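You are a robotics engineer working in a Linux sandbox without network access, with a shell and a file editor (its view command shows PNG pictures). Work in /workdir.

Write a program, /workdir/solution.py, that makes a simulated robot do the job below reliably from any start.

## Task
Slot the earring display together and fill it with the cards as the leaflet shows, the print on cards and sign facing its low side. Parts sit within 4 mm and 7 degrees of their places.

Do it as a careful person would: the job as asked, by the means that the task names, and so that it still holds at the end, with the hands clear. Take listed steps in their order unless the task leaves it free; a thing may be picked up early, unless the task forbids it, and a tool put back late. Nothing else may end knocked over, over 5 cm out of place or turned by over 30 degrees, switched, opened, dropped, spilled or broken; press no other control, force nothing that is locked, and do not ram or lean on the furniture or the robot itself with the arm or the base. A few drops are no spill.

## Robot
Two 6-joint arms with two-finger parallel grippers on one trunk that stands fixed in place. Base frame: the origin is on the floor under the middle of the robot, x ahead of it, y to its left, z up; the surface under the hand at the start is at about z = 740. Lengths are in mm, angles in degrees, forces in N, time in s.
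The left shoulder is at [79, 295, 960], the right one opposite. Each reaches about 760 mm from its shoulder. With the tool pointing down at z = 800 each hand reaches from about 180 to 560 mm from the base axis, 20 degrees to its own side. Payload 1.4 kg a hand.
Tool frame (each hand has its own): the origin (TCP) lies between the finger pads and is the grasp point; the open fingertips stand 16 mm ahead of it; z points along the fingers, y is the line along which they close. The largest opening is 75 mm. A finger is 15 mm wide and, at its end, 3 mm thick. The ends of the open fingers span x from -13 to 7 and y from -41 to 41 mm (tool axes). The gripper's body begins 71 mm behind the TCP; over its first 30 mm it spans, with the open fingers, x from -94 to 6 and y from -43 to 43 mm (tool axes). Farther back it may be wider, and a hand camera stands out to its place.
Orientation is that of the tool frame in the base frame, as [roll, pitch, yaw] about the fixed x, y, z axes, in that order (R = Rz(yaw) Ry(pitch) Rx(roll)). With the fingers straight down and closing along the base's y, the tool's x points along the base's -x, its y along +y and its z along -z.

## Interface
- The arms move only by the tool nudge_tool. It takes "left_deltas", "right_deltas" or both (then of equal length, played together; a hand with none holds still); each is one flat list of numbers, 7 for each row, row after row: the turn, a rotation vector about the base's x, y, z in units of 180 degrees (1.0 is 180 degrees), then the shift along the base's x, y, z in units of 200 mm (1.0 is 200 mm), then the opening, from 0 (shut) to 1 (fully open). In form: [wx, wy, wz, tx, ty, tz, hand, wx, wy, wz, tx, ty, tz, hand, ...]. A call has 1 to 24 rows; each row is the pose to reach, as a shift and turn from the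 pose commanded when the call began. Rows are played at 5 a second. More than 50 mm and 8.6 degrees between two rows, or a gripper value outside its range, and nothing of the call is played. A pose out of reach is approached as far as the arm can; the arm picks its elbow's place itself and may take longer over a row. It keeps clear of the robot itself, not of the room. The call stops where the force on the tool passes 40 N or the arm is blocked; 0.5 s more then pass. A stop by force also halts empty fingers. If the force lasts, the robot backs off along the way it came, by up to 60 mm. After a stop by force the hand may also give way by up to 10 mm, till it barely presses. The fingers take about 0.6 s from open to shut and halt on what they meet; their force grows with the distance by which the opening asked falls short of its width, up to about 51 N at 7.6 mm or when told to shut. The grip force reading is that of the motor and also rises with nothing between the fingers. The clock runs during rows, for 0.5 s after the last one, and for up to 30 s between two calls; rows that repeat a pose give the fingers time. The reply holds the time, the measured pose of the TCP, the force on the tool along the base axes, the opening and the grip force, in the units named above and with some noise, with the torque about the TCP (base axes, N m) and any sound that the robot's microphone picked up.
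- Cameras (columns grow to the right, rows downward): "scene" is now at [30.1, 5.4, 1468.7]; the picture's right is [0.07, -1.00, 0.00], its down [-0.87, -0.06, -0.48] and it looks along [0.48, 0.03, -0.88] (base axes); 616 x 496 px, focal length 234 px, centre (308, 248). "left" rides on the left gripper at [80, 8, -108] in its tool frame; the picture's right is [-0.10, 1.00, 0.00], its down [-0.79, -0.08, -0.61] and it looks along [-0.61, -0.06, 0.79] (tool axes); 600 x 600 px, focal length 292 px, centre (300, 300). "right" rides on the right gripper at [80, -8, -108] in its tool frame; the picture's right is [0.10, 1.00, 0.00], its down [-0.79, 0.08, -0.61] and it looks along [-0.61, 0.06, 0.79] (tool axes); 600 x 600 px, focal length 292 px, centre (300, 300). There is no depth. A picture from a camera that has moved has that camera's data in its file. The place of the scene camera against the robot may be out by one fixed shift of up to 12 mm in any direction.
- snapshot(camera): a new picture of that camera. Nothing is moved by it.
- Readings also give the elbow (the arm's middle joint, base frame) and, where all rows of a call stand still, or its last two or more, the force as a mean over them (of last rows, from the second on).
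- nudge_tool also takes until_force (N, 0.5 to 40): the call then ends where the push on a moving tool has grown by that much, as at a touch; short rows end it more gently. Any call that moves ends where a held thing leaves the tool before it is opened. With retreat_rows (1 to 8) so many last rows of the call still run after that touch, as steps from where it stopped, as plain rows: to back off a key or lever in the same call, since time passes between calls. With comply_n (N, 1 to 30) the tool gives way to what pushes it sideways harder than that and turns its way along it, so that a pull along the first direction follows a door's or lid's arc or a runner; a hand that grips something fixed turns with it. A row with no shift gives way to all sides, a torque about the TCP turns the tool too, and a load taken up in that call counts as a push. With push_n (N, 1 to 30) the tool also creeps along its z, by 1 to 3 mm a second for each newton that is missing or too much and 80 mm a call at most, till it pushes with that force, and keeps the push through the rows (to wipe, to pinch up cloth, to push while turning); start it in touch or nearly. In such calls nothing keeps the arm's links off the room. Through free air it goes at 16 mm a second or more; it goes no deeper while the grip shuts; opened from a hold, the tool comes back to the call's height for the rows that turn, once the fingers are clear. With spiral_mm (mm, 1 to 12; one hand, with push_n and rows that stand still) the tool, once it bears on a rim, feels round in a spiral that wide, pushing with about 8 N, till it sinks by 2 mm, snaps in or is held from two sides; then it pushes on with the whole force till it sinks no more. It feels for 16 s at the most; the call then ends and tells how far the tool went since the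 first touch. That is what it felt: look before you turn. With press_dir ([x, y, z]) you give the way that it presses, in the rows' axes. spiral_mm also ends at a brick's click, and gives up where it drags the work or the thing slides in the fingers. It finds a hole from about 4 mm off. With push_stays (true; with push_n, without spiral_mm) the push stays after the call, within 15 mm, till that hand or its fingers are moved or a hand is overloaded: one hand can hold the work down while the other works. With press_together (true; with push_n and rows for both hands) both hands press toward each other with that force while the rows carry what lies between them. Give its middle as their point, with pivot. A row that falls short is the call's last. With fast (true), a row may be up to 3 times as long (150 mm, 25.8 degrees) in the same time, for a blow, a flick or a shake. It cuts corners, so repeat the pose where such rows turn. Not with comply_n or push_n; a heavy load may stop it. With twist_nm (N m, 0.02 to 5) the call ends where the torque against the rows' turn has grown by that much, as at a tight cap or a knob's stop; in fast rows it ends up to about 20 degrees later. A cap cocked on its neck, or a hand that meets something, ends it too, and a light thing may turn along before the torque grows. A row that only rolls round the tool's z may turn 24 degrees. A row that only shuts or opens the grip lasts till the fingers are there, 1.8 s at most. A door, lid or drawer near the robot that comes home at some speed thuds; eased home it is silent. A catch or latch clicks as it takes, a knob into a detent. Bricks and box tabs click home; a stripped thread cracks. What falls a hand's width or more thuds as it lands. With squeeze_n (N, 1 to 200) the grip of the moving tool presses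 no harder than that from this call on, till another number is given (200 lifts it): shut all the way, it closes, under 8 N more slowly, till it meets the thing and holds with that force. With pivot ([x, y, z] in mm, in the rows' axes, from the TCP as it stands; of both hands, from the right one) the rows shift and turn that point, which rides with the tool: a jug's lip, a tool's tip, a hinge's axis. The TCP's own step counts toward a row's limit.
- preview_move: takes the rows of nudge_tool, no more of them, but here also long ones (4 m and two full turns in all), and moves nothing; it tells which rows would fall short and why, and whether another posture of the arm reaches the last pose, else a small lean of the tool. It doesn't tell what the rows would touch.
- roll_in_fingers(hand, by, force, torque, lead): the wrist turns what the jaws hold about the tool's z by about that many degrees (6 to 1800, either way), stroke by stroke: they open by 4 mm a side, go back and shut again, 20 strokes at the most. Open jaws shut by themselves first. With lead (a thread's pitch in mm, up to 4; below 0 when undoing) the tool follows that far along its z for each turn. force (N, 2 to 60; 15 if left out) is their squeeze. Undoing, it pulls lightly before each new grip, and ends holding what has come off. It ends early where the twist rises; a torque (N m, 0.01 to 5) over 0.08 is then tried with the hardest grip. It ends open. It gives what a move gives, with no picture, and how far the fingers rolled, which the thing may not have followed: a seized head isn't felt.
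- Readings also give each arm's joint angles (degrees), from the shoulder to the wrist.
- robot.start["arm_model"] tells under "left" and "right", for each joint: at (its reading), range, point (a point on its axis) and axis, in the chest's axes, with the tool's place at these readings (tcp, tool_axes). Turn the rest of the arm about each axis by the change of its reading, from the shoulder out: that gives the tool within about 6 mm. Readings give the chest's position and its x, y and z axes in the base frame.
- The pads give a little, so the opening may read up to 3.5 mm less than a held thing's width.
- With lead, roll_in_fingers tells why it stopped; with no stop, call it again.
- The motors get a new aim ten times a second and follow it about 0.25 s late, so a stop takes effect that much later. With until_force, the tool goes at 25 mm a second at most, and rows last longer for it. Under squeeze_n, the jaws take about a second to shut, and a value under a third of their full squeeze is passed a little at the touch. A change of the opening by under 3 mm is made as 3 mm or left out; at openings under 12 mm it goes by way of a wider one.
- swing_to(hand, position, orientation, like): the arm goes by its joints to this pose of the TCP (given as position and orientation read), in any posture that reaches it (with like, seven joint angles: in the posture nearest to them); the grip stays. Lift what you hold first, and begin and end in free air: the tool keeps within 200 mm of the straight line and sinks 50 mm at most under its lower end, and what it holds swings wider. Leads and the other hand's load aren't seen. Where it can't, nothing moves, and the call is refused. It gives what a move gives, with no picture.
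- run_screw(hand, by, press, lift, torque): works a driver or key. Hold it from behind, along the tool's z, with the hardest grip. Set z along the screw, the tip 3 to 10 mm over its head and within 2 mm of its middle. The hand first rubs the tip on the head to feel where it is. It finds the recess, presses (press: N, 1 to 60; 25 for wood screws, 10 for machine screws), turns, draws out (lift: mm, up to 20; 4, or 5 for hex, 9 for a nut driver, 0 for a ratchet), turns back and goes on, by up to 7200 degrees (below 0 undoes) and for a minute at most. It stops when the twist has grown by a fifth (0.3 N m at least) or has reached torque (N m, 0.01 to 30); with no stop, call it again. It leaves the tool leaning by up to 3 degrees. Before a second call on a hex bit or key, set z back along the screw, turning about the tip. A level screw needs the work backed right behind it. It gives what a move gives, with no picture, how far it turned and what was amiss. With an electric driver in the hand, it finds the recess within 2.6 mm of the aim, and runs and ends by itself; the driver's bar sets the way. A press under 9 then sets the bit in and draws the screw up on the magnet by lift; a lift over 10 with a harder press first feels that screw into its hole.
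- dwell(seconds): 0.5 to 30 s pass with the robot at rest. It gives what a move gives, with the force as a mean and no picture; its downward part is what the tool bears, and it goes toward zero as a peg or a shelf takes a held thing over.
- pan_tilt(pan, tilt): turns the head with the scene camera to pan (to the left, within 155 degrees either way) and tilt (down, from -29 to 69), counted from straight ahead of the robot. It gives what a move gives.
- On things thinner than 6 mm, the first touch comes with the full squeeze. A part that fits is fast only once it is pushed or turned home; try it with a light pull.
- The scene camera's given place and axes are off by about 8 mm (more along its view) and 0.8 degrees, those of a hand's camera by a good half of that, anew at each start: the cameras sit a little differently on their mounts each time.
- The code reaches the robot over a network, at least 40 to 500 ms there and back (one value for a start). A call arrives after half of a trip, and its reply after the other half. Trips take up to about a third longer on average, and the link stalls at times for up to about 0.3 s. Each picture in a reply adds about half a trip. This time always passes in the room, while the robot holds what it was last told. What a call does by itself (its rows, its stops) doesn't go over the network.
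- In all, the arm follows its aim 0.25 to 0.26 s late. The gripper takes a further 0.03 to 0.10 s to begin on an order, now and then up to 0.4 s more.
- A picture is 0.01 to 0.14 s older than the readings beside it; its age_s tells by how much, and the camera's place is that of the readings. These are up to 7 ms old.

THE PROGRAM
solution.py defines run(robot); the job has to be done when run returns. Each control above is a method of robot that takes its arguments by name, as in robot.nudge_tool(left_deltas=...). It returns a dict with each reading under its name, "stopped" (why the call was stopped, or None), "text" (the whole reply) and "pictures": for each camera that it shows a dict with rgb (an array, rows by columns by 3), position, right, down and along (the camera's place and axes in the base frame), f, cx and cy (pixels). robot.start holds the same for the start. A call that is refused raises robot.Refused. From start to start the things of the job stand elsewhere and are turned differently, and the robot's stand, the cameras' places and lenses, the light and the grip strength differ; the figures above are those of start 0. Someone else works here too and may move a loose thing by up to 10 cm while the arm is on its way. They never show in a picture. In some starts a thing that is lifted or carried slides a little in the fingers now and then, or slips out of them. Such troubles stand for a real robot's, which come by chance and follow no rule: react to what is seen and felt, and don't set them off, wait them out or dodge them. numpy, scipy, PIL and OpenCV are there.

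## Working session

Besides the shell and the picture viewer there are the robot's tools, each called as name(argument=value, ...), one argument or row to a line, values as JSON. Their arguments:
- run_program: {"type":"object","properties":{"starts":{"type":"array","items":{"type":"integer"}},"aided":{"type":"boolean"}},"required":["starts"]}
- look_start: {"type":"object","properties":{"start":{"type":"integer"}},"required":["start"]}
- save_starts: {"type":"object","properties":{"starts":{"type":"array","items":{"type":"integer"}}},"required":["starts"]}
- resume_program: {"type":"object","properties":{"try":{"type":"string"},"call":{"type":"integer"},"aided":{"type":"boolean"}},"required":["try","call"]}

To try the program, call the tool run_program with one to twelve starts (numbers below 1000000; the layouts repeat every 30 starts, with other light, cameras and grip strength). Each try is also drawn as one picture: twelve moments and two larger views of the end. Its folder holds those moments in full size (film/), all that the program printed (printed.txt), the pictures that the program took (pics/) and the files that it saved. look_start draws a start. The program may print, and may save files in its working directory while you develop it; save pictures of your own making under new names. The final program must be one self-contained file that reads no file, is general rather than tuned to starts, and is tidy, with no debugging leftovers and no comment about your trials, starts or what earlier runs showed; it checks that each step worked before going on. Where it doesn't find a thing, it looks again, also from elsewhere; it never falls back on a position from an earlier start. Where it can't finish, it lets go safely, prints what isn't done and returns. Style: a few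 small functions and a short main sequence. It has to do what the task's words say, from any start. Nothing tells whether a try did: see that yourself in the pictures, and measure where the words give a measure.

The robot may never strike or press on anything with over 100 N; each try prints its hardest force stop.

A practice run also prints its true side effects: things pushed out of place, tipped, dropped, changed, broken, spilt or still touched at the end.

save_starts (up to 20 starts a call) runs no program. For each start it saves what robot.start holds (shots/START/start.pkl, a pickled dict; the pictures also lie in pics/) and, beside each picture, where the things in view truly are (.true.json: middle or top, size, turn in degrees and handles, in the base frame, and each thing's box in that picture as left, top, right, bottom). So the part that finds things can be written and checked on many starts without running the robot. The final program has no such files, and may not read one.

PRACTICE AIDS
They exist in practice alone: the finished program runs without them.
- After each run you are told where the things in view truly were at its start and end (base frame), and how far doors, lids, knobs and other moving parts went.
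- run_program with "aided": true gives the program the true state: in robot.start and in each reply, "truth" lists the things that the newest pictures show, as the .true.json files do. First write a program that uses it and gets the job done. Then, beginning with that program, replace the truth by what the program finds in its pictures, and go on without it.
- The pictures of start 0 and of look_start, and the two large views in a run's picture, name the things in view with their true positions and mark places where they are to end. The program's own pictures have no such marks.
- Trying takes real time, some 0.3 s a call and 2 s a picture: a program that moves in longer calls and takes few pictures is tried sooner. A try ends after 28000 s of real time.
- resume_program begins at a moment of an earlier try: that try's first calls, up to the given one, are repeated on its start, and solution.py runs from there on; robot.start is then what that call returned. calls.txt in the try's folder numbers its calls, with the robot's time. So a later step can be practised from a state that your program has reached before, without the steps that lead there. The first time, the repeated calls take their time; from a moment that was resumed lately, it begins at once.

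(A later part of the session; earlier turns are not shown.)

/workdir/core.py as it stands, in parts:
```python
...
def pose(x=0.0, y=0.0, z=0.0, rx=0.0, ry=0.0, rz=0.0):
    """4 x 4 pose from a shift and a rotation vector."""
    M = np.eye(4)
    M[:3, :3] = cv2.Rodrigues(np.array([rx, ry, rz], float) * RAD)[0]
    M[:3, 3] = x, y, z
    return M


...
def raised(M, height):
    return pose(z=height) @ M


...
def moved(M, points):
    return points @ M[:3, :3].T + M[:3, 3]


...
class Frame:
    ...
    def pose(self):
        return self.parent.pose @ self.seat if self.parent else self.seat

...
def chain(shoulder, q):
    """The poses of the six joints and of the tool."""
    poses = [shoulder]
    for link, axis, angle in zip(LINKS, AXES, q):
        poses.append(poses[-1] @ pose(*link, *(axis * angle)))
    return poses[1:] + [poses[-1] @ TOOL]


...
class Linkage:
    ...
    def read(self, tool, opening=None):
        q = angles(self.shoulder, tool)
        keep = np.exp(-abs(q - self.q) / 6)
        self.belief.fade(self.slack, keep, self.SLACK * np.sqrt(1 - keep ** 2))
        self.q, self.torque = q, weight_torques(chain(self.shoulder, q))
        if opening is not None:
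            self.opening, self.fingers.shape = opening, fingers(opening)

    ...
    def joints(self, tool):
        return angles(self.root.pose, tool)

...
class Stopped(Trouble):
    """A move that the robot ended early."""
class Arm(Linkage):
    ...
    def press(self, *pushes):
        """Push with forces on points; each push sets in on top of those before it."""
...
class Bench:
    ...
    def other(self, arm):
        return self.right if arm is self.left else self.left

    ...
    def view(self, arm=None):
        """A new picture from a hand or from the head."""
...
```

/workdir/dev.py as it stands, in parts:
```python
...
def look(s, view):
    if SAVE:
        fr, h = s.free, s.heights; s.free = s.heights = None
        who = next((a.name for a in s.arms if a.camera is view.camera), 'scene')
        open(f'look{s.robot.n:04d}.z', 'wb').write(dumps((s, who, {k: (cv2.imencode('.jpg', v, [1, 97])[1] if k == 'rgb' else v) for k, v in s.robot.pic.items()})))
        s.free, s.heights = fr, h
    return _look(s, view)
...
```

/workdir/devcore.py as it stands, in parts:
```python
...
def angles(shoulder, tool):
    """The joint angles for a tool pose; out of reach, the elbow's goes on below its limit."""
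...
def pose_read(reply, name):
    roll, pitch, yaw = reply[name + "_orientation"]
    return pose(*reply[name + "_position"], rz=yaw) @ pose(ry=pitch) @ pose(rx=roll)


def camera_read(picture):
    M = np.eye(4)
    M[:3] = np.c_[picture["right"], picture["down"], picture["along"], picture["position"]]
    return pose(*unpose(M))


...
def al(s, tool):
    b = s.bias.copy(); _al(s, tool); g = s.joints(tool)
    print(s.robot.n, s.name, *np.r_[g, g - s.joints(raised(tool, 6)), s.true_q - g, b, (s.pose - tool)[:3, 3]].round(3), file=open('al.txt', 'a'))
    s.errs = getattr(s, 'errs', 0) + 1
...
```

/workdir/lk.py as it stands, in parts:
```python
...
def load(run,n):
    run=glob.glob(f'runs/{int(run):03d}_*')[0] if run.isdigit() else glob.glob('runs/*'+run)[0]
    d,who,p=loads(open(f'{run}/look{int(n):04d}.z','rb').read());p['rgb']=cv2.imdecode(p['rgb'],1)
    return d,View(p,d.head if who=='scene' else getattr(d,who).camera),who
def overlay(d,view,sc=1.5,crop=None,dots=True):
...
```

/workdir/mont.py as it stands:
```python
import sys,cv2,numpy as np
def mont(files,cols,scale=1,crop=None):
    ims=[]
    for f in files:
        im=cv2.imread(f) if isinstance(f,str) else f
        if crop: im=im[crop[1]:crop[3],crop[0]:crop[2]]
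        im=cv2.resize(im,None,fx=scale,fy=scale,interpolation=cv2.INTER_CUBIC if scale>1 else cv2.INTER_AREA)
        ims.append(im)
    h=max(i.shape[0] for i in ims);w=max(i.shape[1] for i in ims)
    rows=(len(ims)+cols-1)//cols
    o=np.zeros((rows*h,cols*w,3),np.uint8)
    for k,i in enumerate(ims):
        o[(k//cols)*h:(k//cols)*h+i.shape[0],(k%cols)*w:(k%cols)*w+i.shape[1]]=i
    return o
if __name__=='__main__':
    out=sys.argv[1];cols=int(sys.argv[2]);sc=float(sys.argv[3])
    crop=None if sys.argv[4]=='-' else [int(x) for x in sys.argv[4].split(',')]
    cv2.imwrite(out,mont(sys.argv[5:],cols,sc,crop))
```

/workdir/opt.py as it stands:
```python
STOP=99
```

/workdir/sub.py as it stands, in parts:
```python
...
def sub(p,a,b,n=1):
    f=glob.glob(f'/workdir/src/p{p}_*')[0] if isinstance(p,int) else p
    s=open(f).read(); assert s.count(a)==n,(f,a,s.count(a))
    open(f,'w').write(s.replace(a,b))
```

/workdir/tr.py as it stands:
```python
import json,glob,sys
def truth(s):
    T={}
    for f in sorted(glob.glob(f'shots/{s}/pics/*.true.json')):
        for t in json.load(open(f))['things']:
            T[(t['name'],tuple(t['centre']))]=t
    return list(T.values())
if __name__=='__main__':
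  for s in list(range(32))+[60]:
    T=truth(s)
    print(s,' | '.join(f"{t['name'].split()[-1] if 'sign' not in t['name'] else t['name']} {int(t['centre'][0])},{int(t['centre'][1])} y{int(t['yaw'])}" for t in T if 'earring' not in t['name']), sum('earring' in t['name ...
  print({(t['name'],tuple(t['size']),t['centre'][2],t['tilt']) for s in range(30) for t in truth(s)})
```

```bash
cd /workdir && cat dev.py mk.sh build.py sm.py
```

```text
# ================= DEV ONLY
import pickle, zlib, io, time, traceback, os, sys
np.set_printoptions(precision=2, suppress=True, linewidth=200)
SH = dict(BASE=BASE, SIDE=SIDE, RAIL=RAIL, CARD=CARD, SIGN=SIGN, CARD_HOLDER=CARD_HOLDER, SIDE_HOLDER=SIDE_HOLDER)
LOGF = None
def log(*a):
    global LOGF
    if LOGF is None: LOGF = open('log.txt', 'w')
    print(*a, file=LOGF, flush=True)
class Rob:
    def __init__(s, r): s.r = r; s.start = r.start; s.Refused = r.Refused; s.n = 0; s.t = 0; s.last = None; s.pic = None
    def __getattr__(s, k):
        def f(**kw):
            r = getattr(s.r, k)(**kw); s.n += 1; s.t = r.get('t', s.t); s.last = r
            if k == 'snapshot': s.pic = r['pictures'][kw['camera']]
            if r.get('stopped'): log('   STOPPED', s.n, r['stopped'], r['text'][:300])
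            elif k == 'nudge_tool':
                odd = [l for l in r['text'].split('\n') if l.strip() and not l.startswith(('left_', 'right_', 't:', 'chest', 'head pan', 'left joints', 'right joints'))]
                key = ''.join(c for c in str(odd) if not c.isdigit())
                if key != getattr(Rob, 'key', '[]'): log('   TEXT', s.n, odd)
                Rob.key = key
            return r
        return f
def dumps(o):
    b = io.BytesIO(); p = pickle.Pickler(b)
    def pid(x):
        if isinstance(x, Rob) or type(x).__name__ == 'Fake': return 'robot'
        if isinstance(x, type) and x.__name__ in globals() and x is globals()[x.__name__] and x.__module__ == Bench.__module__: return 'G' + x.__name__
        if isinstance(x, Shape): return next((k for k, v in SH.items() if v is x), None)
    p.persistent_id = pid; p.dump(o); return zlib.compress(b.getvalue(), 1)
def loads(b, robot=None):
    u = pickle.Unpickler(io.BytesIO(zlib.decompress(b)))
    u.persistent_load = lambda k: robot if k == 'robot' else SH[k] if k in SH else globals()[k[1:]]
    return u.load()
def fmt(v): return '[' + ' '.join(f'{x:.1f}' for x in v) + ']'
def trace(cls, name, say):
    f = getattr(cls, name)
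    def g(s, *a, **k):
        t0 = time.process_time(); r = f(s, *a, **k)
        m = say(s, r, *a, **k)
        if m: log(f' {s.robot.n} t{s.robot.t:.0f} {name} {m}' + (f' cpu{time.process_time()-t0:.0f}' if time.process_time() - t0 > 3 else ''))
        return r
    setattr(cls, name, g)
_look = Bench.look
SAVE = True
def look(s, view):
    if SAVE:
        fr, h = s.free, s.heights; s.free = s.heights = None
        who = next((a.name for a in s.arms if a.camera is view.camera), 'scene')
        open(f'look{s.robot.n:04d}.z', 'wb').write(dumps((s, who, {k: (cv2.imencode('.jpg', v, [1, 97])[1] if k == 'rgb' else v) for k, v in s.robot.pic.items()})))
        s.free, s.heights = fr, h
    return _look(s, view)
Bench.look = look
def short(t): return {'holder of the sides': 'stand', 'card holder': 'holder'}.get(t.name, t.name.split()[0][:4]) + ('*' if isinstance(t.parent, Arm) else '')
trace(Bench, 'look', lambda s, r, v: next((a.name for a in s.arms if a.camera is v.camera), 'scene') + ' ' + ' '.join(f'{short(t)}{q*100:.0f}' for t, q in r.items() if q is not None and (t.shape is not CARD or t.parent is not s.holder)))
trace(Survey, 'locate', lambda s, r, v, t: f'{t.name} {r} {fmt(unpose(t.pose)[[0,1,5]])}')
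def tilt(g): return f'{fmt(g[:3,3])} tilt{np.degrees(np.arctan2(g[0,2],-g[2,2])):.0f} flip{int(g[1,1]<0)}'
trace(Handling, 'plan', lambda s, r, p, *g: sys._getframe(2).f_code.co_name in ('take', 'reseat', 'draw_holder') and f'{p.name} ' + (f'{r.arm.name} {tilt(r.grip)} lean{np.degrees(np.arcsin(r.grip[2,1])):.0f}' if r else 'None'))
trace(Handling, 'close_on', lambda s, r, p, pl: f'{p.name} {r} w{pl.arm.opening:.1f}' + (f' off{fmt(unpose(pl.grip@p.seat))}' if r else ''))
_off = Seat.offset
def soff(s, part):
    r = _off(s, part); a = part.parent; who = sys._getframe(1).f_code.co_name
    if who == 'never': log(f'   {who} {part.name} off{fmt(r)}' + (f' F{fmt(a.force)}' if isinstance(a, Arm) else ''))
    return r
Seat.offset = soff
def endstr(seat, part): o = seat.ends(part)[1]; return f'{fmt(o[0])} {fmt(o[1])} r{_off(seat, part)[3]:.1f}'
_ph = Handling.press_home
def ph(s, arm, part, seat, point):
    s.curseat = seat; log('   DOWN', part.name, endstr(seat, part)); _ph(s, arm, part, seat, point); s.curseat = None
Handling.press_home = ph
_bear = Handling.bear
def bear(s, arm, part, pushes):
    who = sys._getframe(1).f_code.co_name; _bear(s, arm, part, pushes); seat = s.seats[part] if who == 'square' else s.curseat
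    R = seat.pose[:3, :3]
    log('  ', 'squared' if who == 'square' else 'pressed' if len(pushes) == 1 else 'eased', ' '.join(fmt(f @ R) for p, f in pushes), '->', endstr(seat, part), f'lean{s.lean():.1f}' if part.shape is RAIL else '')
Handling.bear = bear
trace(Display, 'raking', lambda s, r, rail: f'ease{s.ease(rail, level(rail.pose)):.1f} ' + f'{fmt(unpose(rail.pose)[[0,1,5]])} ' + (f'{r.arm.name} {tilt(r.grip)} lean{np.degrees(np.arcsin(r.grip[2,1])):.0f} n{len(r.goal)} merit{r.merit:.1f} cost{r.cost:.1f}' if r else 'None'))
trace(Display, 'rake', lambda s, r, rail, p: f'-> {fmt(unpose(rail.pose)[[0,1,5]])} wanted {fmt(unpose(p.goal[-1])[[0,1,5]])}')
_al = Arm.alight
def al(s, tool):
    b = s.bias.copy(); _al(s, tool); g = s.joints(tool)
    print(s.robot.n, s.name, *np.r_[g, g - s.joints(raised(tool, 6)), s.true_q - g, b, (s.pose - tool)[:3, 3]].round(3), file=open('al.txt', 'a'))
    s.errs = getattr(s, 'errs', 0) + 1
Arm.alight = al
def hov(s, r, goal, grip, *tol):
    n, s.errs = s.errs, 0
    return f'{s.name} n{n} {fmt(unpose(inv(goal)@s.pose@inv(grip)))}'
trace(Arm, 'hover', hov)
trace(Arm, 'pull', lambda s, r, tool, **k: sys._getframe(2).f_code.co_name in ('haul', 'draw_holder') and f'{s.name} {fmt(unpose(inv(tool)@s.pose))} F{fmt(s.force)}')
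trace(Bench, 'go', lambda s, r, arm, way: way and f'{arm.name} n{len(way)} q{way[-1].round().astype(int).tolist()}' + (f' err{fmt(arm.true_q-way[-1])} bias{fmt(arm.bias)}' if abs(arm.true_q-way[-1]).max() > 1.2 or abs(arm.bias).max() > 1 else ''))
trace(Display, 'choose_path', lambda s, r: f'{fmt(unpose(r[-1])[[0,1,5]])} n{len(r)} rails{len(s.in_the_way(r)[0])}')
trace(Display, 'hauling', lambda s, r, p: f'{r.arm.name} {fmt(r.grip[:3,3])} {len(r.goal)}/{len(p)}')
def state(d): return (f'LEAN{d.lean():.1f} ' if len(d.seats) > 1 else '') + ' '.join(f'{short(p)} h{s.height(p):.1f} x{s.offset(p)[0]:.1f} r{s.offset(p)[3]:.1f};' for p, s in d.seats.items() if p.shape is not CARD or p is list(d.seats)[-1] or not s.holds(p))
_mend = Handling.mend
def mend(s):
    if sys._getframe(1).f_code.co_name in ('fit_in', 'check'): log('  STATE', state(s))
    _mend(s)
Handling.mend = mend
_rs = Handling.reseat
def reseat(s, p):
    log('  RESEAT', p.name, fmt(s.seats[p].offset(p))); _rs(s, p); log('  STATE', state(s))
Handling.reseat = reseat
_rec = Handling.recover
def recover(s):
    log('  RECOVER', s.robot.n, getattr(s, 'why', None)); open(f'ckr{s.robot.n}.z', 'wb').write(dumps((s, 0, s.robot.n))); _rec(s)
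Handling.recover = recover
_ti = Trouble.__init__
def ti(s, m): _ti(s, m); log('  TROUBLE', m[:150])
Trouble.__init__ = ti
RESUME = None; STOP = 99; EXTRA = None
def run(robot):
    rob = Rob(robot); t0 = time.time(); k = 0
    if RESUME:
        d, k, rob.n = loads(open(RESUME, 'rb').read(), rob)
    else: d = Display(rob)
    steps = leaflet(d)
    try:
        while k < min(len(steps), STOP):
            log('STEP', k, steps[k][0], 'call', rob.n, 't', rob.t, 'real', int(time.time() - t0), 'cpu', int(time.process_time()))
            d.persist(*steps[k][1:]); k += 1
            open(f'ck{k:02d}.z', 'wb').write(dumps((d, k, rob.n)))
        if EXTRA: EXTRA(d)
        print('done', k, 't', int(rob.t), 'real', int(time.time() - t0))
    except Exception as e:
        log(traceback.format_exc()); print('FAILED in', k, steps[min(k, len(steps) - 1)][0], repr(e)[:200])
        open('ckfail.z', 'wb').write(dumps((d, k, rob.n)))
#!/bin/bash
# mk.sh "STOP=1" ...
cd /workdir; printf '%s\n' "$@" > opt.py; python3 build.py dev.py opt.py; cat core.py dev.py > devcore.py; python3 -c "import solution"
import glob,sys
core=''.join(open(f).read() for f in sorted(glob.glob('/workdir/src/p*.py')))
open('/workdir/core.py','w').write(core)
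if len(sys.argv)>1:
    open('/workdir/solution.py','w').write(core if sys.argv[1]=='final' else core+''.join(open('/workdir/'+f).read() for f in sys.argv[1:]))
# sm.py RUN : summary of logs
import sys,glob,re
for run in sorted(glob.glob(f'runs/{int(sys.argv[1]):03d}_*')):
    if len(sys.argv)>2 and run.split('start')[1] not in sys.argv[2:]: continue
    L=open(run+'/log.txt').read().split('\n');out=[];n=0;pr=0
    for l in L:
        w=l.split()
        if not w: continue
        if w[0]=='STEP': out.append('|')
        elif 'close_on' in l: out.append(w[3][:2]+('!' if 'False' in l else ''))
        elif w[0]=='insert' and 'sm' : pass
        elif w[0]=='pressed': out[-1]+='p'
        elif w[0]=='eased': out[-1]+='e'
        elif w[0]=='squared': out[-1]+='s'
        elif ' rake ' in l: out.append('RAKE')
        elif w[0]=='DOWN': out[-1]+='v'
        elif w[0]=='RESEAT': out.append('RESEAT('+' '.join(w[1:])+')')
        elif w[0]=='TROUBLE': out.append('TROUBLE('+' '.join(w[1:])[-60:]+')')
        elif 'locate' in l and len(out)>1: out.append('LOC('+w[3]+(' F' if 'False' in l else '')+')')
    print(run[5:],' '.join(out))
```

```bash
cd /workdir && grep -l "left the tool" runs/*/log.txt; grep -h -B3 "left the tool" runs/*/log.txt | cut -c1-200 | head -40; ls runs | tr '\n' ' '; cat fake.py | head -120
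```

```text
runs/022_start8/log.txt
runs/023_start8/log.txt
runs/026_start22/log.txt
 40 t142 look right base75 holder84 rail85 rail87
 41 t144 hover right n1 [0.5 -1.0 0.8 -0.1 0.1 0.4]
 43 t147 close_on rail True w17.4 off[-0.2 0.0 0.4 0.0 -0.2 0.0]
   STOPPED 44 stopped in row 9 (right hand): the held thing left the tool; the commanded pose is now the measured one t: 149.1
--
    ~~~~~~~~~^^^^^^^^^^^^^^^
  File "solution.py", line 663, in play
    raise Stopped(f"the {self.name} arm was stopped: {reply['stopped']}")
<run_path>.Stopped: the right arm was stopped: stopped in row 9 (right hand): the held thing left the tool; the commanded pose is now the measured one
--
 291 t534 look right holder84 base77 rail85
 292 t536 hover right n1 [-0.0 -0.4 1.1 -0.2 0.0 0.3]
 294 t538 close_on rail True w17.4 off[-0.6 0.0 0.7 0.0 0.2 0.0]
   STOPPED 295 stopped in row 8 (right hand): the held thing left the tool; the commanded pose is now the measured one t: 539.9
--
left_joint angles: [-54.9, -8.7, 0.0, 98.0, 76.8, 90.5, -0.6]
left_elbow: [48.8, 284.2, 1220.9]
right
  TROUBLE the right arm was stopped: stopped in row 8 (right hand): the held thing left the tool; the commanded pose is now the measured one
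--
 460 t1050 look left base66 stand68 holder73 rail73 rail73 rail78 side68 side61 sign59
 461 t1053 hover left n1 [-0.2 0.5 0.2 0.0 0.0 0.1]
 463 t1056 close_on red card True w0.6 off[1.8 0.0 0.6 0.0 -0.1 0.0]
   STOPPED 465 stopped in row 6 (left hand): the held thing left the tool; the commanded pose is now the measured one t: 1061.6
--
left_joint angles: [18.9, 33.0, 0.0, 75.5, 69.4, 56.9, -73.5]
left_elbow: [215.1, 247.0, 1182.0]
right_
  TROUBLE the left arm was stopped: stopped in row 6 (left hand): the held thing left the tool; the commanded pose is now the measured one
002_start1 004_start0 005_start9 006_start9 007_start0 007_start12 007_start13 007_start14 007_start2 007_start20 007_start23 007_start28 007_start4 007_start5 007_start6 007_start7 008_start14 008_start9 009_start0 010_start0 011_start0 011_start13 011_start16 011_start23 011_start4 011_start6 012_start13 012_start4 013_start0 013_start4 013_start9 014_start0 015_start0 016_start0 017_start0 018_start0 019_start0 020_start13 021_start13 022_start0 022_start13 022_start19 022_start28 022_start3 022_start8 023_start13 023_start19 023_start25 023_start28 023_start3 023_start8 024_start19 024_start25 024_start3 025_start13 026_start0 026_start13 026_start19 026_start22 026_start4 026_start7 from devcore import *
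import devcore
from tr import truth
from multiprocessing import Pool
class Fake:
    class Refused(Exception): pass
    def __init__(s,S): s.start=S;s.p={n:pose_read(S,n) for n in('left','right')};s.n=0;s.t=0
    def pan_tilt(s,**k): pass
    def nudge_tool(s,**k):
        n='left' if 'left_deltas' in k else 'right';R=np.reshape(k[n+'_deltas'],(-1,7));s.n+=1;s.t+=len(R)/5+.8
        D=np.diff(np.r_[np.zeros((1,7)),R],axis=0);assert norm(D[:,3:6],axis=1).max()<.25
        r=R[-1];M=s.p[n].copy();M[:3,:3]=pose(0,0,0,*r[:3]*180)[:3,:3]@M[:3,:3];M[:3,3]+=r[3:6]*200;s.p[n]=M
        from scipy.spatial.transform import Rotation as Ro
        return {n+'_position':M[:3,3],n+'_orientation':Ro.from_matrix(M[:3,:3]).as_euler('xyz',True),n+'_gripper_width':r[6]*75,n+'_force':[0,0,0],'stopped':None}
Arm.FRICTION=Arm.FRICTION*0
class D(Display):
    def view(s,arm=None): s.robot.n+=1;return None
    def look(s,v): return {t:.8 for t in s.things}
    def insert(s,arm,part,seat):
        log('J3',int(arm.joints(seat.pose@inv(part.seat))[2]),part.name);arm.follow([arm.joints(seat.pose@inv(part.seat))]);s.robot.t+=20
Arm.alight=lambda s,tool:(s.follow([s.joints(tool)]),setattr(s,'errs',1))
_grip=Arm.grip
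def grip(s,o):
    _grip(s,o)
    if o==0 and 'part' in sys._getframe(1).f_locals: s.opening=s.asked=HANDLES[sys._getframe(1).f_locals['part'].shape].width
Arm.grip=grip
def make(st):
    S=pickle.load(open(f'shots/{st}/start.pkl','rb'));T=truth(st);d=D(Fake(S));get=lambda k:[t for t in T if k in t['name']]
    P=lambda t,dy=0:pose(*t['centre'][:2],0,rz=t['yaw']+dy)
    cs=get('earring card');H=P(cs[0]);c=np.mean([t['centre'] for t in cs],0);H[:2,3]=c[:2];assert len(cs)==9
    rails=get('rail')+[dict(centre=[171,-57],yaw=-89)]
    for t,M in zip([d.base,d.stand,d.holder]+d.rails,[P(get('base')[0]),P(max(get('stepped'),key=lambda t:t['centre'][1]),90),H@pose(0,3.4)]+[P(r) for r in rails]):
        t.put(d.table,M,LYING);d.things+=d.group(t)
    for c in d.cards: c.colour=min(cs,key=lambda t:norm(c.pose[:2,3]-t['centre'][:2]))['name'].split()[0];c.name=c.colour+' card'
    p=S['pictures']['scene'];d.head.local=camera_read(p);ys=d.stand.pose[1,3]
    free,H=lay_of_land(View(p,d.head),np.concatenate([d.solids()[1:],d.left.solids,d.right.solids]))
    broad=grown(grown(free,-25),25)>0;front=np.median(CELLS[broad.argmax(0),0,0][broad.any(0)&(abs(CELLS[0,:,1])<450)]);front=min(front,min(t.solids[...,0].min() for t in d.things)-5);log('front',front)
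    box=(CELLS[...,0]>=front)&(CELLS[...,0]<max(560,d.base.solids[...,0].max()+10))&(CELLS[...,1]>ys-130)&(CELLS[...,1]<d.holder.pose[1,3]+220)
    free[CELLS[...,1]<ys-130]=False;d.free=free|box;d.heights=np.where(box,740,np.minimum(H,np.where(CELLS[...,0]<600,800,1040)));d.margin=FREE;d.park();return d
def minj(L):
    return sorted(int(l.split()[1]) for l in L.split('\n') if l.startswith('J3'))[:4]
def one(st):
    devcore.LOGF=open(f'v/fake{st}.txt','w');d=make(st);t0=time.process_time();fails=[]
    for name,f,*a in leaflet(d)[1:LAST]:
        log('STEP',name)
        try: f(*a)
        except Trouble as e:
            fails.append(f'{name}: {e}');open(f'v/fake{st}.z','wb').write(dumps(d.__dict__))
            if 'card' not in name or any(x.held for x in d.arms): break
    L=open(f'v/fake{st}.txt').read()
    return f"{st} site{fmt(unpose(d.base.pose)[[0,1,5]])} t{d.robot.t:.0f} cpu{time.process_time()-t0:.0f} hauls{L.count('hauling')} aside{L.count('close_on rail')-3} cards{L.count('card True')} drawn{fmt(d.drawn)} minJ3 {minj(L)} {fails}"
LAST=99
if __name__=='__main__':
    with Pool(2) as p:
        for r in p.imap(one,[int(a) for a in sys.argv[1:]] or range(30)): print(r,flush=True)
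```

```bash
cd /workdir && python3 - <<'E'
import numpy as np,glob
for f in sorted(glob.glob('runs/026*/al.txt')):
    L=[l.split() for l in open(f)]
    for n in ('left','right'):
        b=np.array([[float(v) for v in l[20:26]] for l in L if l[1]==n])
        if len(b): print(f[5:16],n,len(b),b.min(0).round(1),b.max(0).round(1))
E
```

```text
026_start0/ left 55 [-0.2 -0.3 -3.4 -0.  -0.5 -0.1] [ 0.4  1.3 -0.   2.7  0.4  0.6]
026_start0/ right 31 [-0.1 -0.4 -1.3 -0.  -0.5 -0.1] [ 0.2  0.3 -0.1  1.1  0.2  0.4]
026_start13 left 14 [-0.  -0.5 -0.2 -0.3 -0.1 -0.1] [0.2 0.1 0.2 0.  0.2 0.1]
026_start13 right 15 [-0.1 -0.4 -0.2 -0.7 -0.3 -0.1] [0.2 0.1 0.1 0.  0.1 0.2]
026_start19 left 49 [-0.1 -0.5 -0.4 -0.3 -0.4 -0.3] [0.2 0.5 0.1 0.3 0.2 0.1]
026_start19 right 23 [-0.2 -0.1 -0.3 -0.5 -0.3 -0.2] [ 0.1  0.3  0.  -0.   0.3  0.1]
026_start22 left 27 [-0.1 -0.5 -0.6 -0.2 -0.1 -0. ] [0.3 0.2 0.1 0.3 0.2 0.3]
026_start22 right 15 [-0.  -0.4 -0.4 -0.6 -0.4 -0.1] [ 0.2  0.1  0.1 -0.1 -0.   0.2]
026_start4/ left 39 [-0.  -0.3 -0.3 -0.2 -0.2 -0. ] [0.2 0.2 0.1 0.3 0.2 0.3]
026_start4/ right 63 [-0.1 -0.7 -0.6 -0.6 -0.3 -0.2] [0.3 0.3 0.  1.  1.3 0.5]
026_start7/ left 15 [-0.1 -0.2 -0.3 -2.4 -3.5 -0.6] [0.3 4.4 1.1 0.1 0.4 0.1]
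026_start7/ right 11 [-0.1 -0.4 -0.2 -0.6 -0.3 -0.1] [ 0.2 -0.1  0.2 -0.1  0.2  0.1]
```

```bash
cd /workdir && grep -h "^front" v/fake*.txt | awk '{printf "%d ", $2}'; echo; cat lk.py | head -40; ls runs/026_start22 | tail -20 | tr '\n' ' '; ls runs/026_start22/film runs/026_start22/pics | tail -22 | tr '\n' ' '; python3 - <<'E'
import json,glob
f=sorted(glob.glob('/workdir/shots/22/*/*scene*.true.json')+glob.glob('/workdir/shots/22/*scene*.true.json'))[0]
T=json.load(open(f))
T=T if isinstance(T,list) else T.get('things',T)
for t in T[:40]:
    if 'card' not in t['name'] or t is T[0]: print({k:v for k,v in t.items() if k!='box'})
print([t for t in T if 'earring card' in t['name']][0])
E
```

```text
231 192 155 234 287 261 147 151 237 231 186 195 282 243 
# lk.py RUN n n n [-c crop thing] : replay looks and overlay
from devcore import *
import devcore,glob
from mont import mont
devcore.SAVE=False
def load(run,n):
    run=glob.glob(f'runs/{int(run):03d}_*')[0] if run.isdigit() else glob.glob('runs/*'+run)[0]
    d,who,p=loads(open(f'{run}/look{int(n):04d}.z','rb').read());p['rgb']=cv2.imdecode(p['rgb'],1)
    return d,View(p,d.head if who=='scene' else getattr(d,who).camera),who
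def overlay(d,view,sc=1.5,crop=None,dots=True):
    im=np.ascontiguousarray(np.clip(view.rgb,0,255).astype(np.uint8)[:,:,::-1]);o0=np.zeros(2)
    if crop is not None:
        c=view.project(moved(inv(view.camera.pose),crop[0]));h=crop[1];o0=np.clip(c-h,0,np.array(im.shape[1::-1])-2*h).astype(int);im=im[o0[1]:o0[1]+2*h,o0[0]:o0[0]+2*h]
    im=cv2.resize(im,None,fx=sc,fy=sc,interpolation=cv2.INTER_CUBIC)
    for t in d.things*dots:
        o=Outline(view,t.shape,t.belief.between(view.camera,t)[0],moved(inv(t.pose),d.screens(view.camera)))
        for u in (o.pixels+.5-o0)*sc:
            if 0<=u[1]<im.shape[0] and 0<=u[0]<im.shape[1]: im[int(u[1]),int(u[0])]=(255,0,255) if t.colour in('white','green') else (255,255,0)
    return im
if __name__=='__main__':
    A=[a for a in sys.argv[2:] if a[0]!='-'];F={a[1]:a[2:] for a in sys.argv[2:] if a[0]=='-'};ims=[]
    for n in A:
        d,v,who=load(sys.argv[1],n)
        if 'b' not in F: r=devcore._look(d,v);print(n,who,' '.join(f'{short(t)}{q*100:.0f}' for t,q in r.items() if q is not None))
        crop=None;sc=float(F.get('s',1))
        if 'c' in F:
            t=next((a.held for a in d.arms if a.held),d.base) if 't' not in F else eval('d.'+F['t']);crop=(moved(t.pose,np.array(eval(F.get('p','0,0,10')))),int(F['c']));sc=300*sc/crop[1]
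        ims.append(overlay(d,v,sc,crop,'n' not in F))
    cv2.imwrite('v/a.png',mont(ims,int(F.get('w',2))))
look0427.z look0434.z look0435.z look0437.z look0438.z look0440.z look0441.z look0445.z look0446.z look0449.z look0450.z look0454.z look0455.z look0458.z look0460.z look0470.z look0474.z pics printed.txt solution.py 487_left.json 487_left.png 491_right.json 491_right.png 492_left.json 492_left.png 495_right.json 495_right.png 496_left.json 496_left.png 500_right.json 500_right.png 501_left.json 501_left.png 504_left.json 504_left.png 506_left.json 506_left.png 517_scene.json 517_scene.png 521_left.json 521_left.png {'name': 'display base', 'centre': [407.0, -73.0, 751.0], 'size': [232.0, 160.0, 22.0], 'yaw': 82.0, 'tilt': 0, 'foot_top_z': [740.0, 762.0]}
{'name': 'stepped side', 'centre': [363.0, -312.0, 834.0], 'size': [6.0, 140.0, 176.0], 'yaw': -86.0, 'tilt': 0, 'foot_top_z': [746.0, 922.0]}
{'name': 'stepped side', 'centre': [367.0, -364.0, 834.0], 'size': [6.0, 140.0, 176.0], 'yaw': -86.0, 'tilt': 0, 'foot_top_z': [746.0, 922.0]}
{'name': 'slotted rail', 'centre': [267.0, 301.0, 749.0], 'size': [228.0, 18.0, 18.0], 'yaw': 67.0, 'tilt': 0, 'foot_top_z': [740.0, 758.0]}
{'name': 'slotted rail', 'centre': [183.0, -130.0, 749.0], 'size': [228.0, 18.0, 18.0], 'yaw': 101.0, 'tilt': 0, 'foot_top_z': [740.0, 758.0]}
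{'name': 'slotted rail', 'centre': [262.0, 53.0, 749.0], 'size': [228.0, 18.0, 18.0], 'yaw': -84.0, 'tilt': 0, 'foot_top_z': [740.0, 758.0]}
{'name': 'blue sign', 'centre': [359.0, -260.0, 768.0], 'size': [216.0, 3.0, 44.0], 'yaw': -176.0, 'tilt': 0, 'foot_top_z': [746.0, 790.0]}
{'name': 'green earring card', 'centre': [454.0, 200.0, 775.0], 'size': [42.0, 6.0, 58.0], 'yaw': -108.0, 'tilt': 3, 'foot_top_z': [746.0, 804.0], 'box': [214, 221, 233, 233]}
```

View /workdir/start0/pics/000_scene.png

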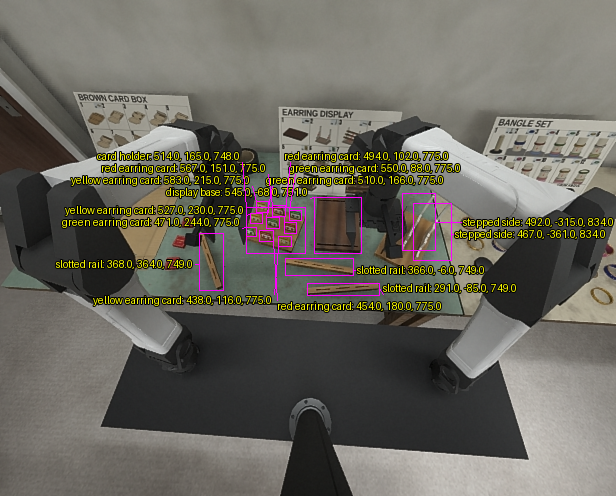

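```bash
cd /workdir && ls runs/026_start22/look04[3-7]* | tr '\n' ' '; python3 - <<'E'
import sys; sys.argv=['x']
from lk import *
ims=[]
for n in (446,450,455):
    try:
        d,v,who=load('026_start22',n)
    except Exception as e: print(e); continue
    print(n,who)
for run,n in (('026_start22',458),('026_start22',460),('026_start22',474)):
    d,v,who=load(run,n)
    c=[c for c in d.cards if c.colour=='red']
    c=min(c,key=lambda c:norm(c.pose[:3,3]-d.left.pose[:3,3]))
    p=moved(c.pose,np.array([0,0,30.])) if n!=474 else np.array([434,83,752.])
    ims.append(overlay(d,v,4,(p,60),False))
cv2.imwrite('v/a.png',mont(ims,3))
E
```

```text
runs/026_start22/look0434.z runs/026_start22/look0435.z runs/026_start22/look0437.z runs/026_start22/look0438.z runs/026_start22/look0440.z runs/026_start22/look0441.z runs/026_start22/look0445.z runs/026_start22/look0446.z runs/026_start22/look0449.z runs/026_start22/look0450.z runs/026_start22/look0454.z runs/026_start22/look0455.z runs/026_start22/look0458.z runs/026_start22/look0460.z runs/026_start22/look0470.z runs/026_start22/look0474.z 446 left
450 left
455 left
```

View /workdir/v/a.png

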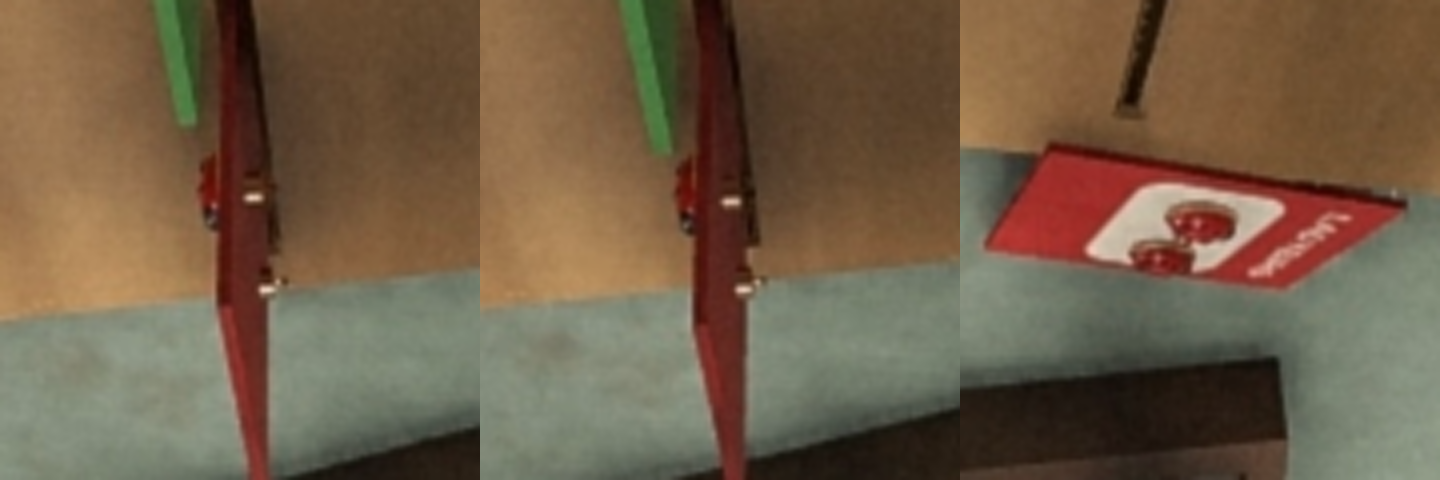

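```bash
cd /workdir && python3 - <<'E'
from devcore import *
from tr import truth
import collections
R={k:[] for k in 'tc'};B=[]
C=collections.Counter()
for st in range(32):
    S=pickle.load(open(f'shots/{st}/start.pkl','rb'))
    for t in truth(st):
        if 'earring card' in t['name']: C[(t['name'][:3],tuple(t['size']))]+=1
    for n,sg in (('left',1),('right',-1)):
        sh=pose(60,300*sg,960);T=pose_read(S,n);c=camera_read(S['pictures'][n]);m=inv(T)@c;m[:3,3]=79.8,7.8*sg,-108
        j=np.array(S[n+'_joint angles'])
        for k,M in (('t',T),('c',c@inv(m))):
            q=angles(sh,M);R[k].append(np.r_[q,j])
        B.append((c@inv(m)-T)[:3,3])
print(C)
B=np.array(B);print(B.mean(0),B.std(0))
for k in 'tc':
    A=np.array(R[k]);print(k,A[0],A[1])
    for i in range(4):
        best=min((np.std(A[::2,i]*s-A[::2,6+j]),j,s) for j in range(7) for s in(1,-1));print('  ',i,best)
E
```

```text
Counter({('gre', (42.0, 6.0, 58.0)): 96, ('yel', (42.0, 6.0, 58.0)): 96, ('red', (42.0, 6.0, 58.0)): 96})
[-0.1  -0.14 -0.62] [1.07 0.77 0.88]
t [-13.72   9.84  97.59  72.13   0.31 -13.62  13.7    9.8    0.    97.6   72.1   90.3   13.6 ] [32.03 17.26 82.71 79.66 -0.35 31.73 32.   17.2   0.   82.8  79.6  90.3  31.8 ]
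   0 (np.float64(0.03994086590992042), 0, -1)
   1 (np.float64(0.05538332127171564), 1, 1)
   2 (np.float64(0.055320614737856974), 3, 1)
   3 (np.float64(0.03879993346151055), 4, 1)
c [-13.73   9.9   97.57  72.09   0.31 -13.63  13.7    9.8    0.    97.6   72.1   90.3   13.6 ] [32.22 17.49 82.66 79.48 -0.35 31.92 32.   17.2   0.   82.8  79.6  90.3  31.8 ]
   0 (np.float64(0.08041060050478518), 0, -1)
   1 (np.float64(0.20278636334065642), 1, 1)
   2 (np.float64(0.08602980274265366), 3, 1)
   3 (np.float64(0.16344026361765693), 4, 1)
```

```bash
cd /workdir && cp -r src src_026 && cat sub.py && python3 - <<'E'
from sub import sub
sub(2,'''        self.mount = inv(pose_read(start, name)) @ camera_read(start["pictures"][name])
''','''        tool, camera = pose_read(start, name), camera_read(start["pictures"][name])
        self.mount = inv(tool) @ camera
        self.mount[:3, 3] = 79.8, 7.8 if name == "left" else -7.8, -108
        self.skew = pose(*(tool @ self.mount - camera)[:3, 3])
''')
sub(2,'''        self.read(pose_read(start, name), start[name + "_gripper_width"])''','''        self.read(tool, start[name + "_gripper_width"])''')
sub(5,"arm.read(camera_read(picture) @ inv(arm.mount))","arm.read(arm.skew @ camera_read(picture) @ inv(arm.mount))")
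sub(7,'''        found = [self.look(self.view(eye)) for eye in (self.other(arm), arm)]
''','''        found = [self.look(view) for view in [self.view(eye) for eye in (self.other(arm), arm)]]
''')
sub(4,'''        self.bias += np.linalg.solve(effect @ effect.T + 4 * np.eye(6), effect @ effect.T @ short)
''','''        self.bias = np.clip(self.bias + np.linalg.solve(effect @ effect.T + 4 * np.eye(6), effect @ effect.T @ short), -1.5, 1.5)
''')
sub(4,'''            self.aim = self.q + self.bias
            raise Stopped(f"the {self.name} arm fell short")''','''            self.aim, self.bias = self.q.copy(), np.zeros(6)
            raise Stopped(f"the {self.name} arm fell short")''')
sub(4,'''    def press(self, *pushes):
        """Push with forces on points; each push sets in on top of those before it."""
        poses, lead, aims = chain(self.root.pose, self.true_q), np.zeros(6), [self.aim]
''','''    def press(self, *pushes, sink=0.0):
        """Push with forces on points, each on top of those before it, as from a place that lies deeper by sink."""
        poses, lead, aims = chain(self.root.pose, self.true_q), np.zeros(6), [self.aim]
        slack = self.q + self.bias + self.joints(raised(self.pose, -sink)) - self.true_q
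''')
sub(4,"self.q + self.bias + lead + np.clip(lead","slack + lead + np.clip(lead")
E
grep -n "look(view\|_look\|s.robot.pic" dev.py | head
```

```text
import glob
def sub(p,a,b,n=1):
    f=glob.glob(f'/workdir/src/p{p}_*')[0] if isinstance(p,int) else p
    s=open(f).read(); assert s.count(a)==n,(f,a,s.count(a))
    open(f,'w').write(s.replace(a,b))
46:_look = Bench.look
52:        open(f'look{s.robot.n:04d}.z', 'wb').write(dumps((s, who, {k: (cv2.imencode('.jpg', v, [1, 97])[1] if k == 'rgb' else v) for k, v in s.robot.pic.items()})))
54:    return _look(s, view)
```

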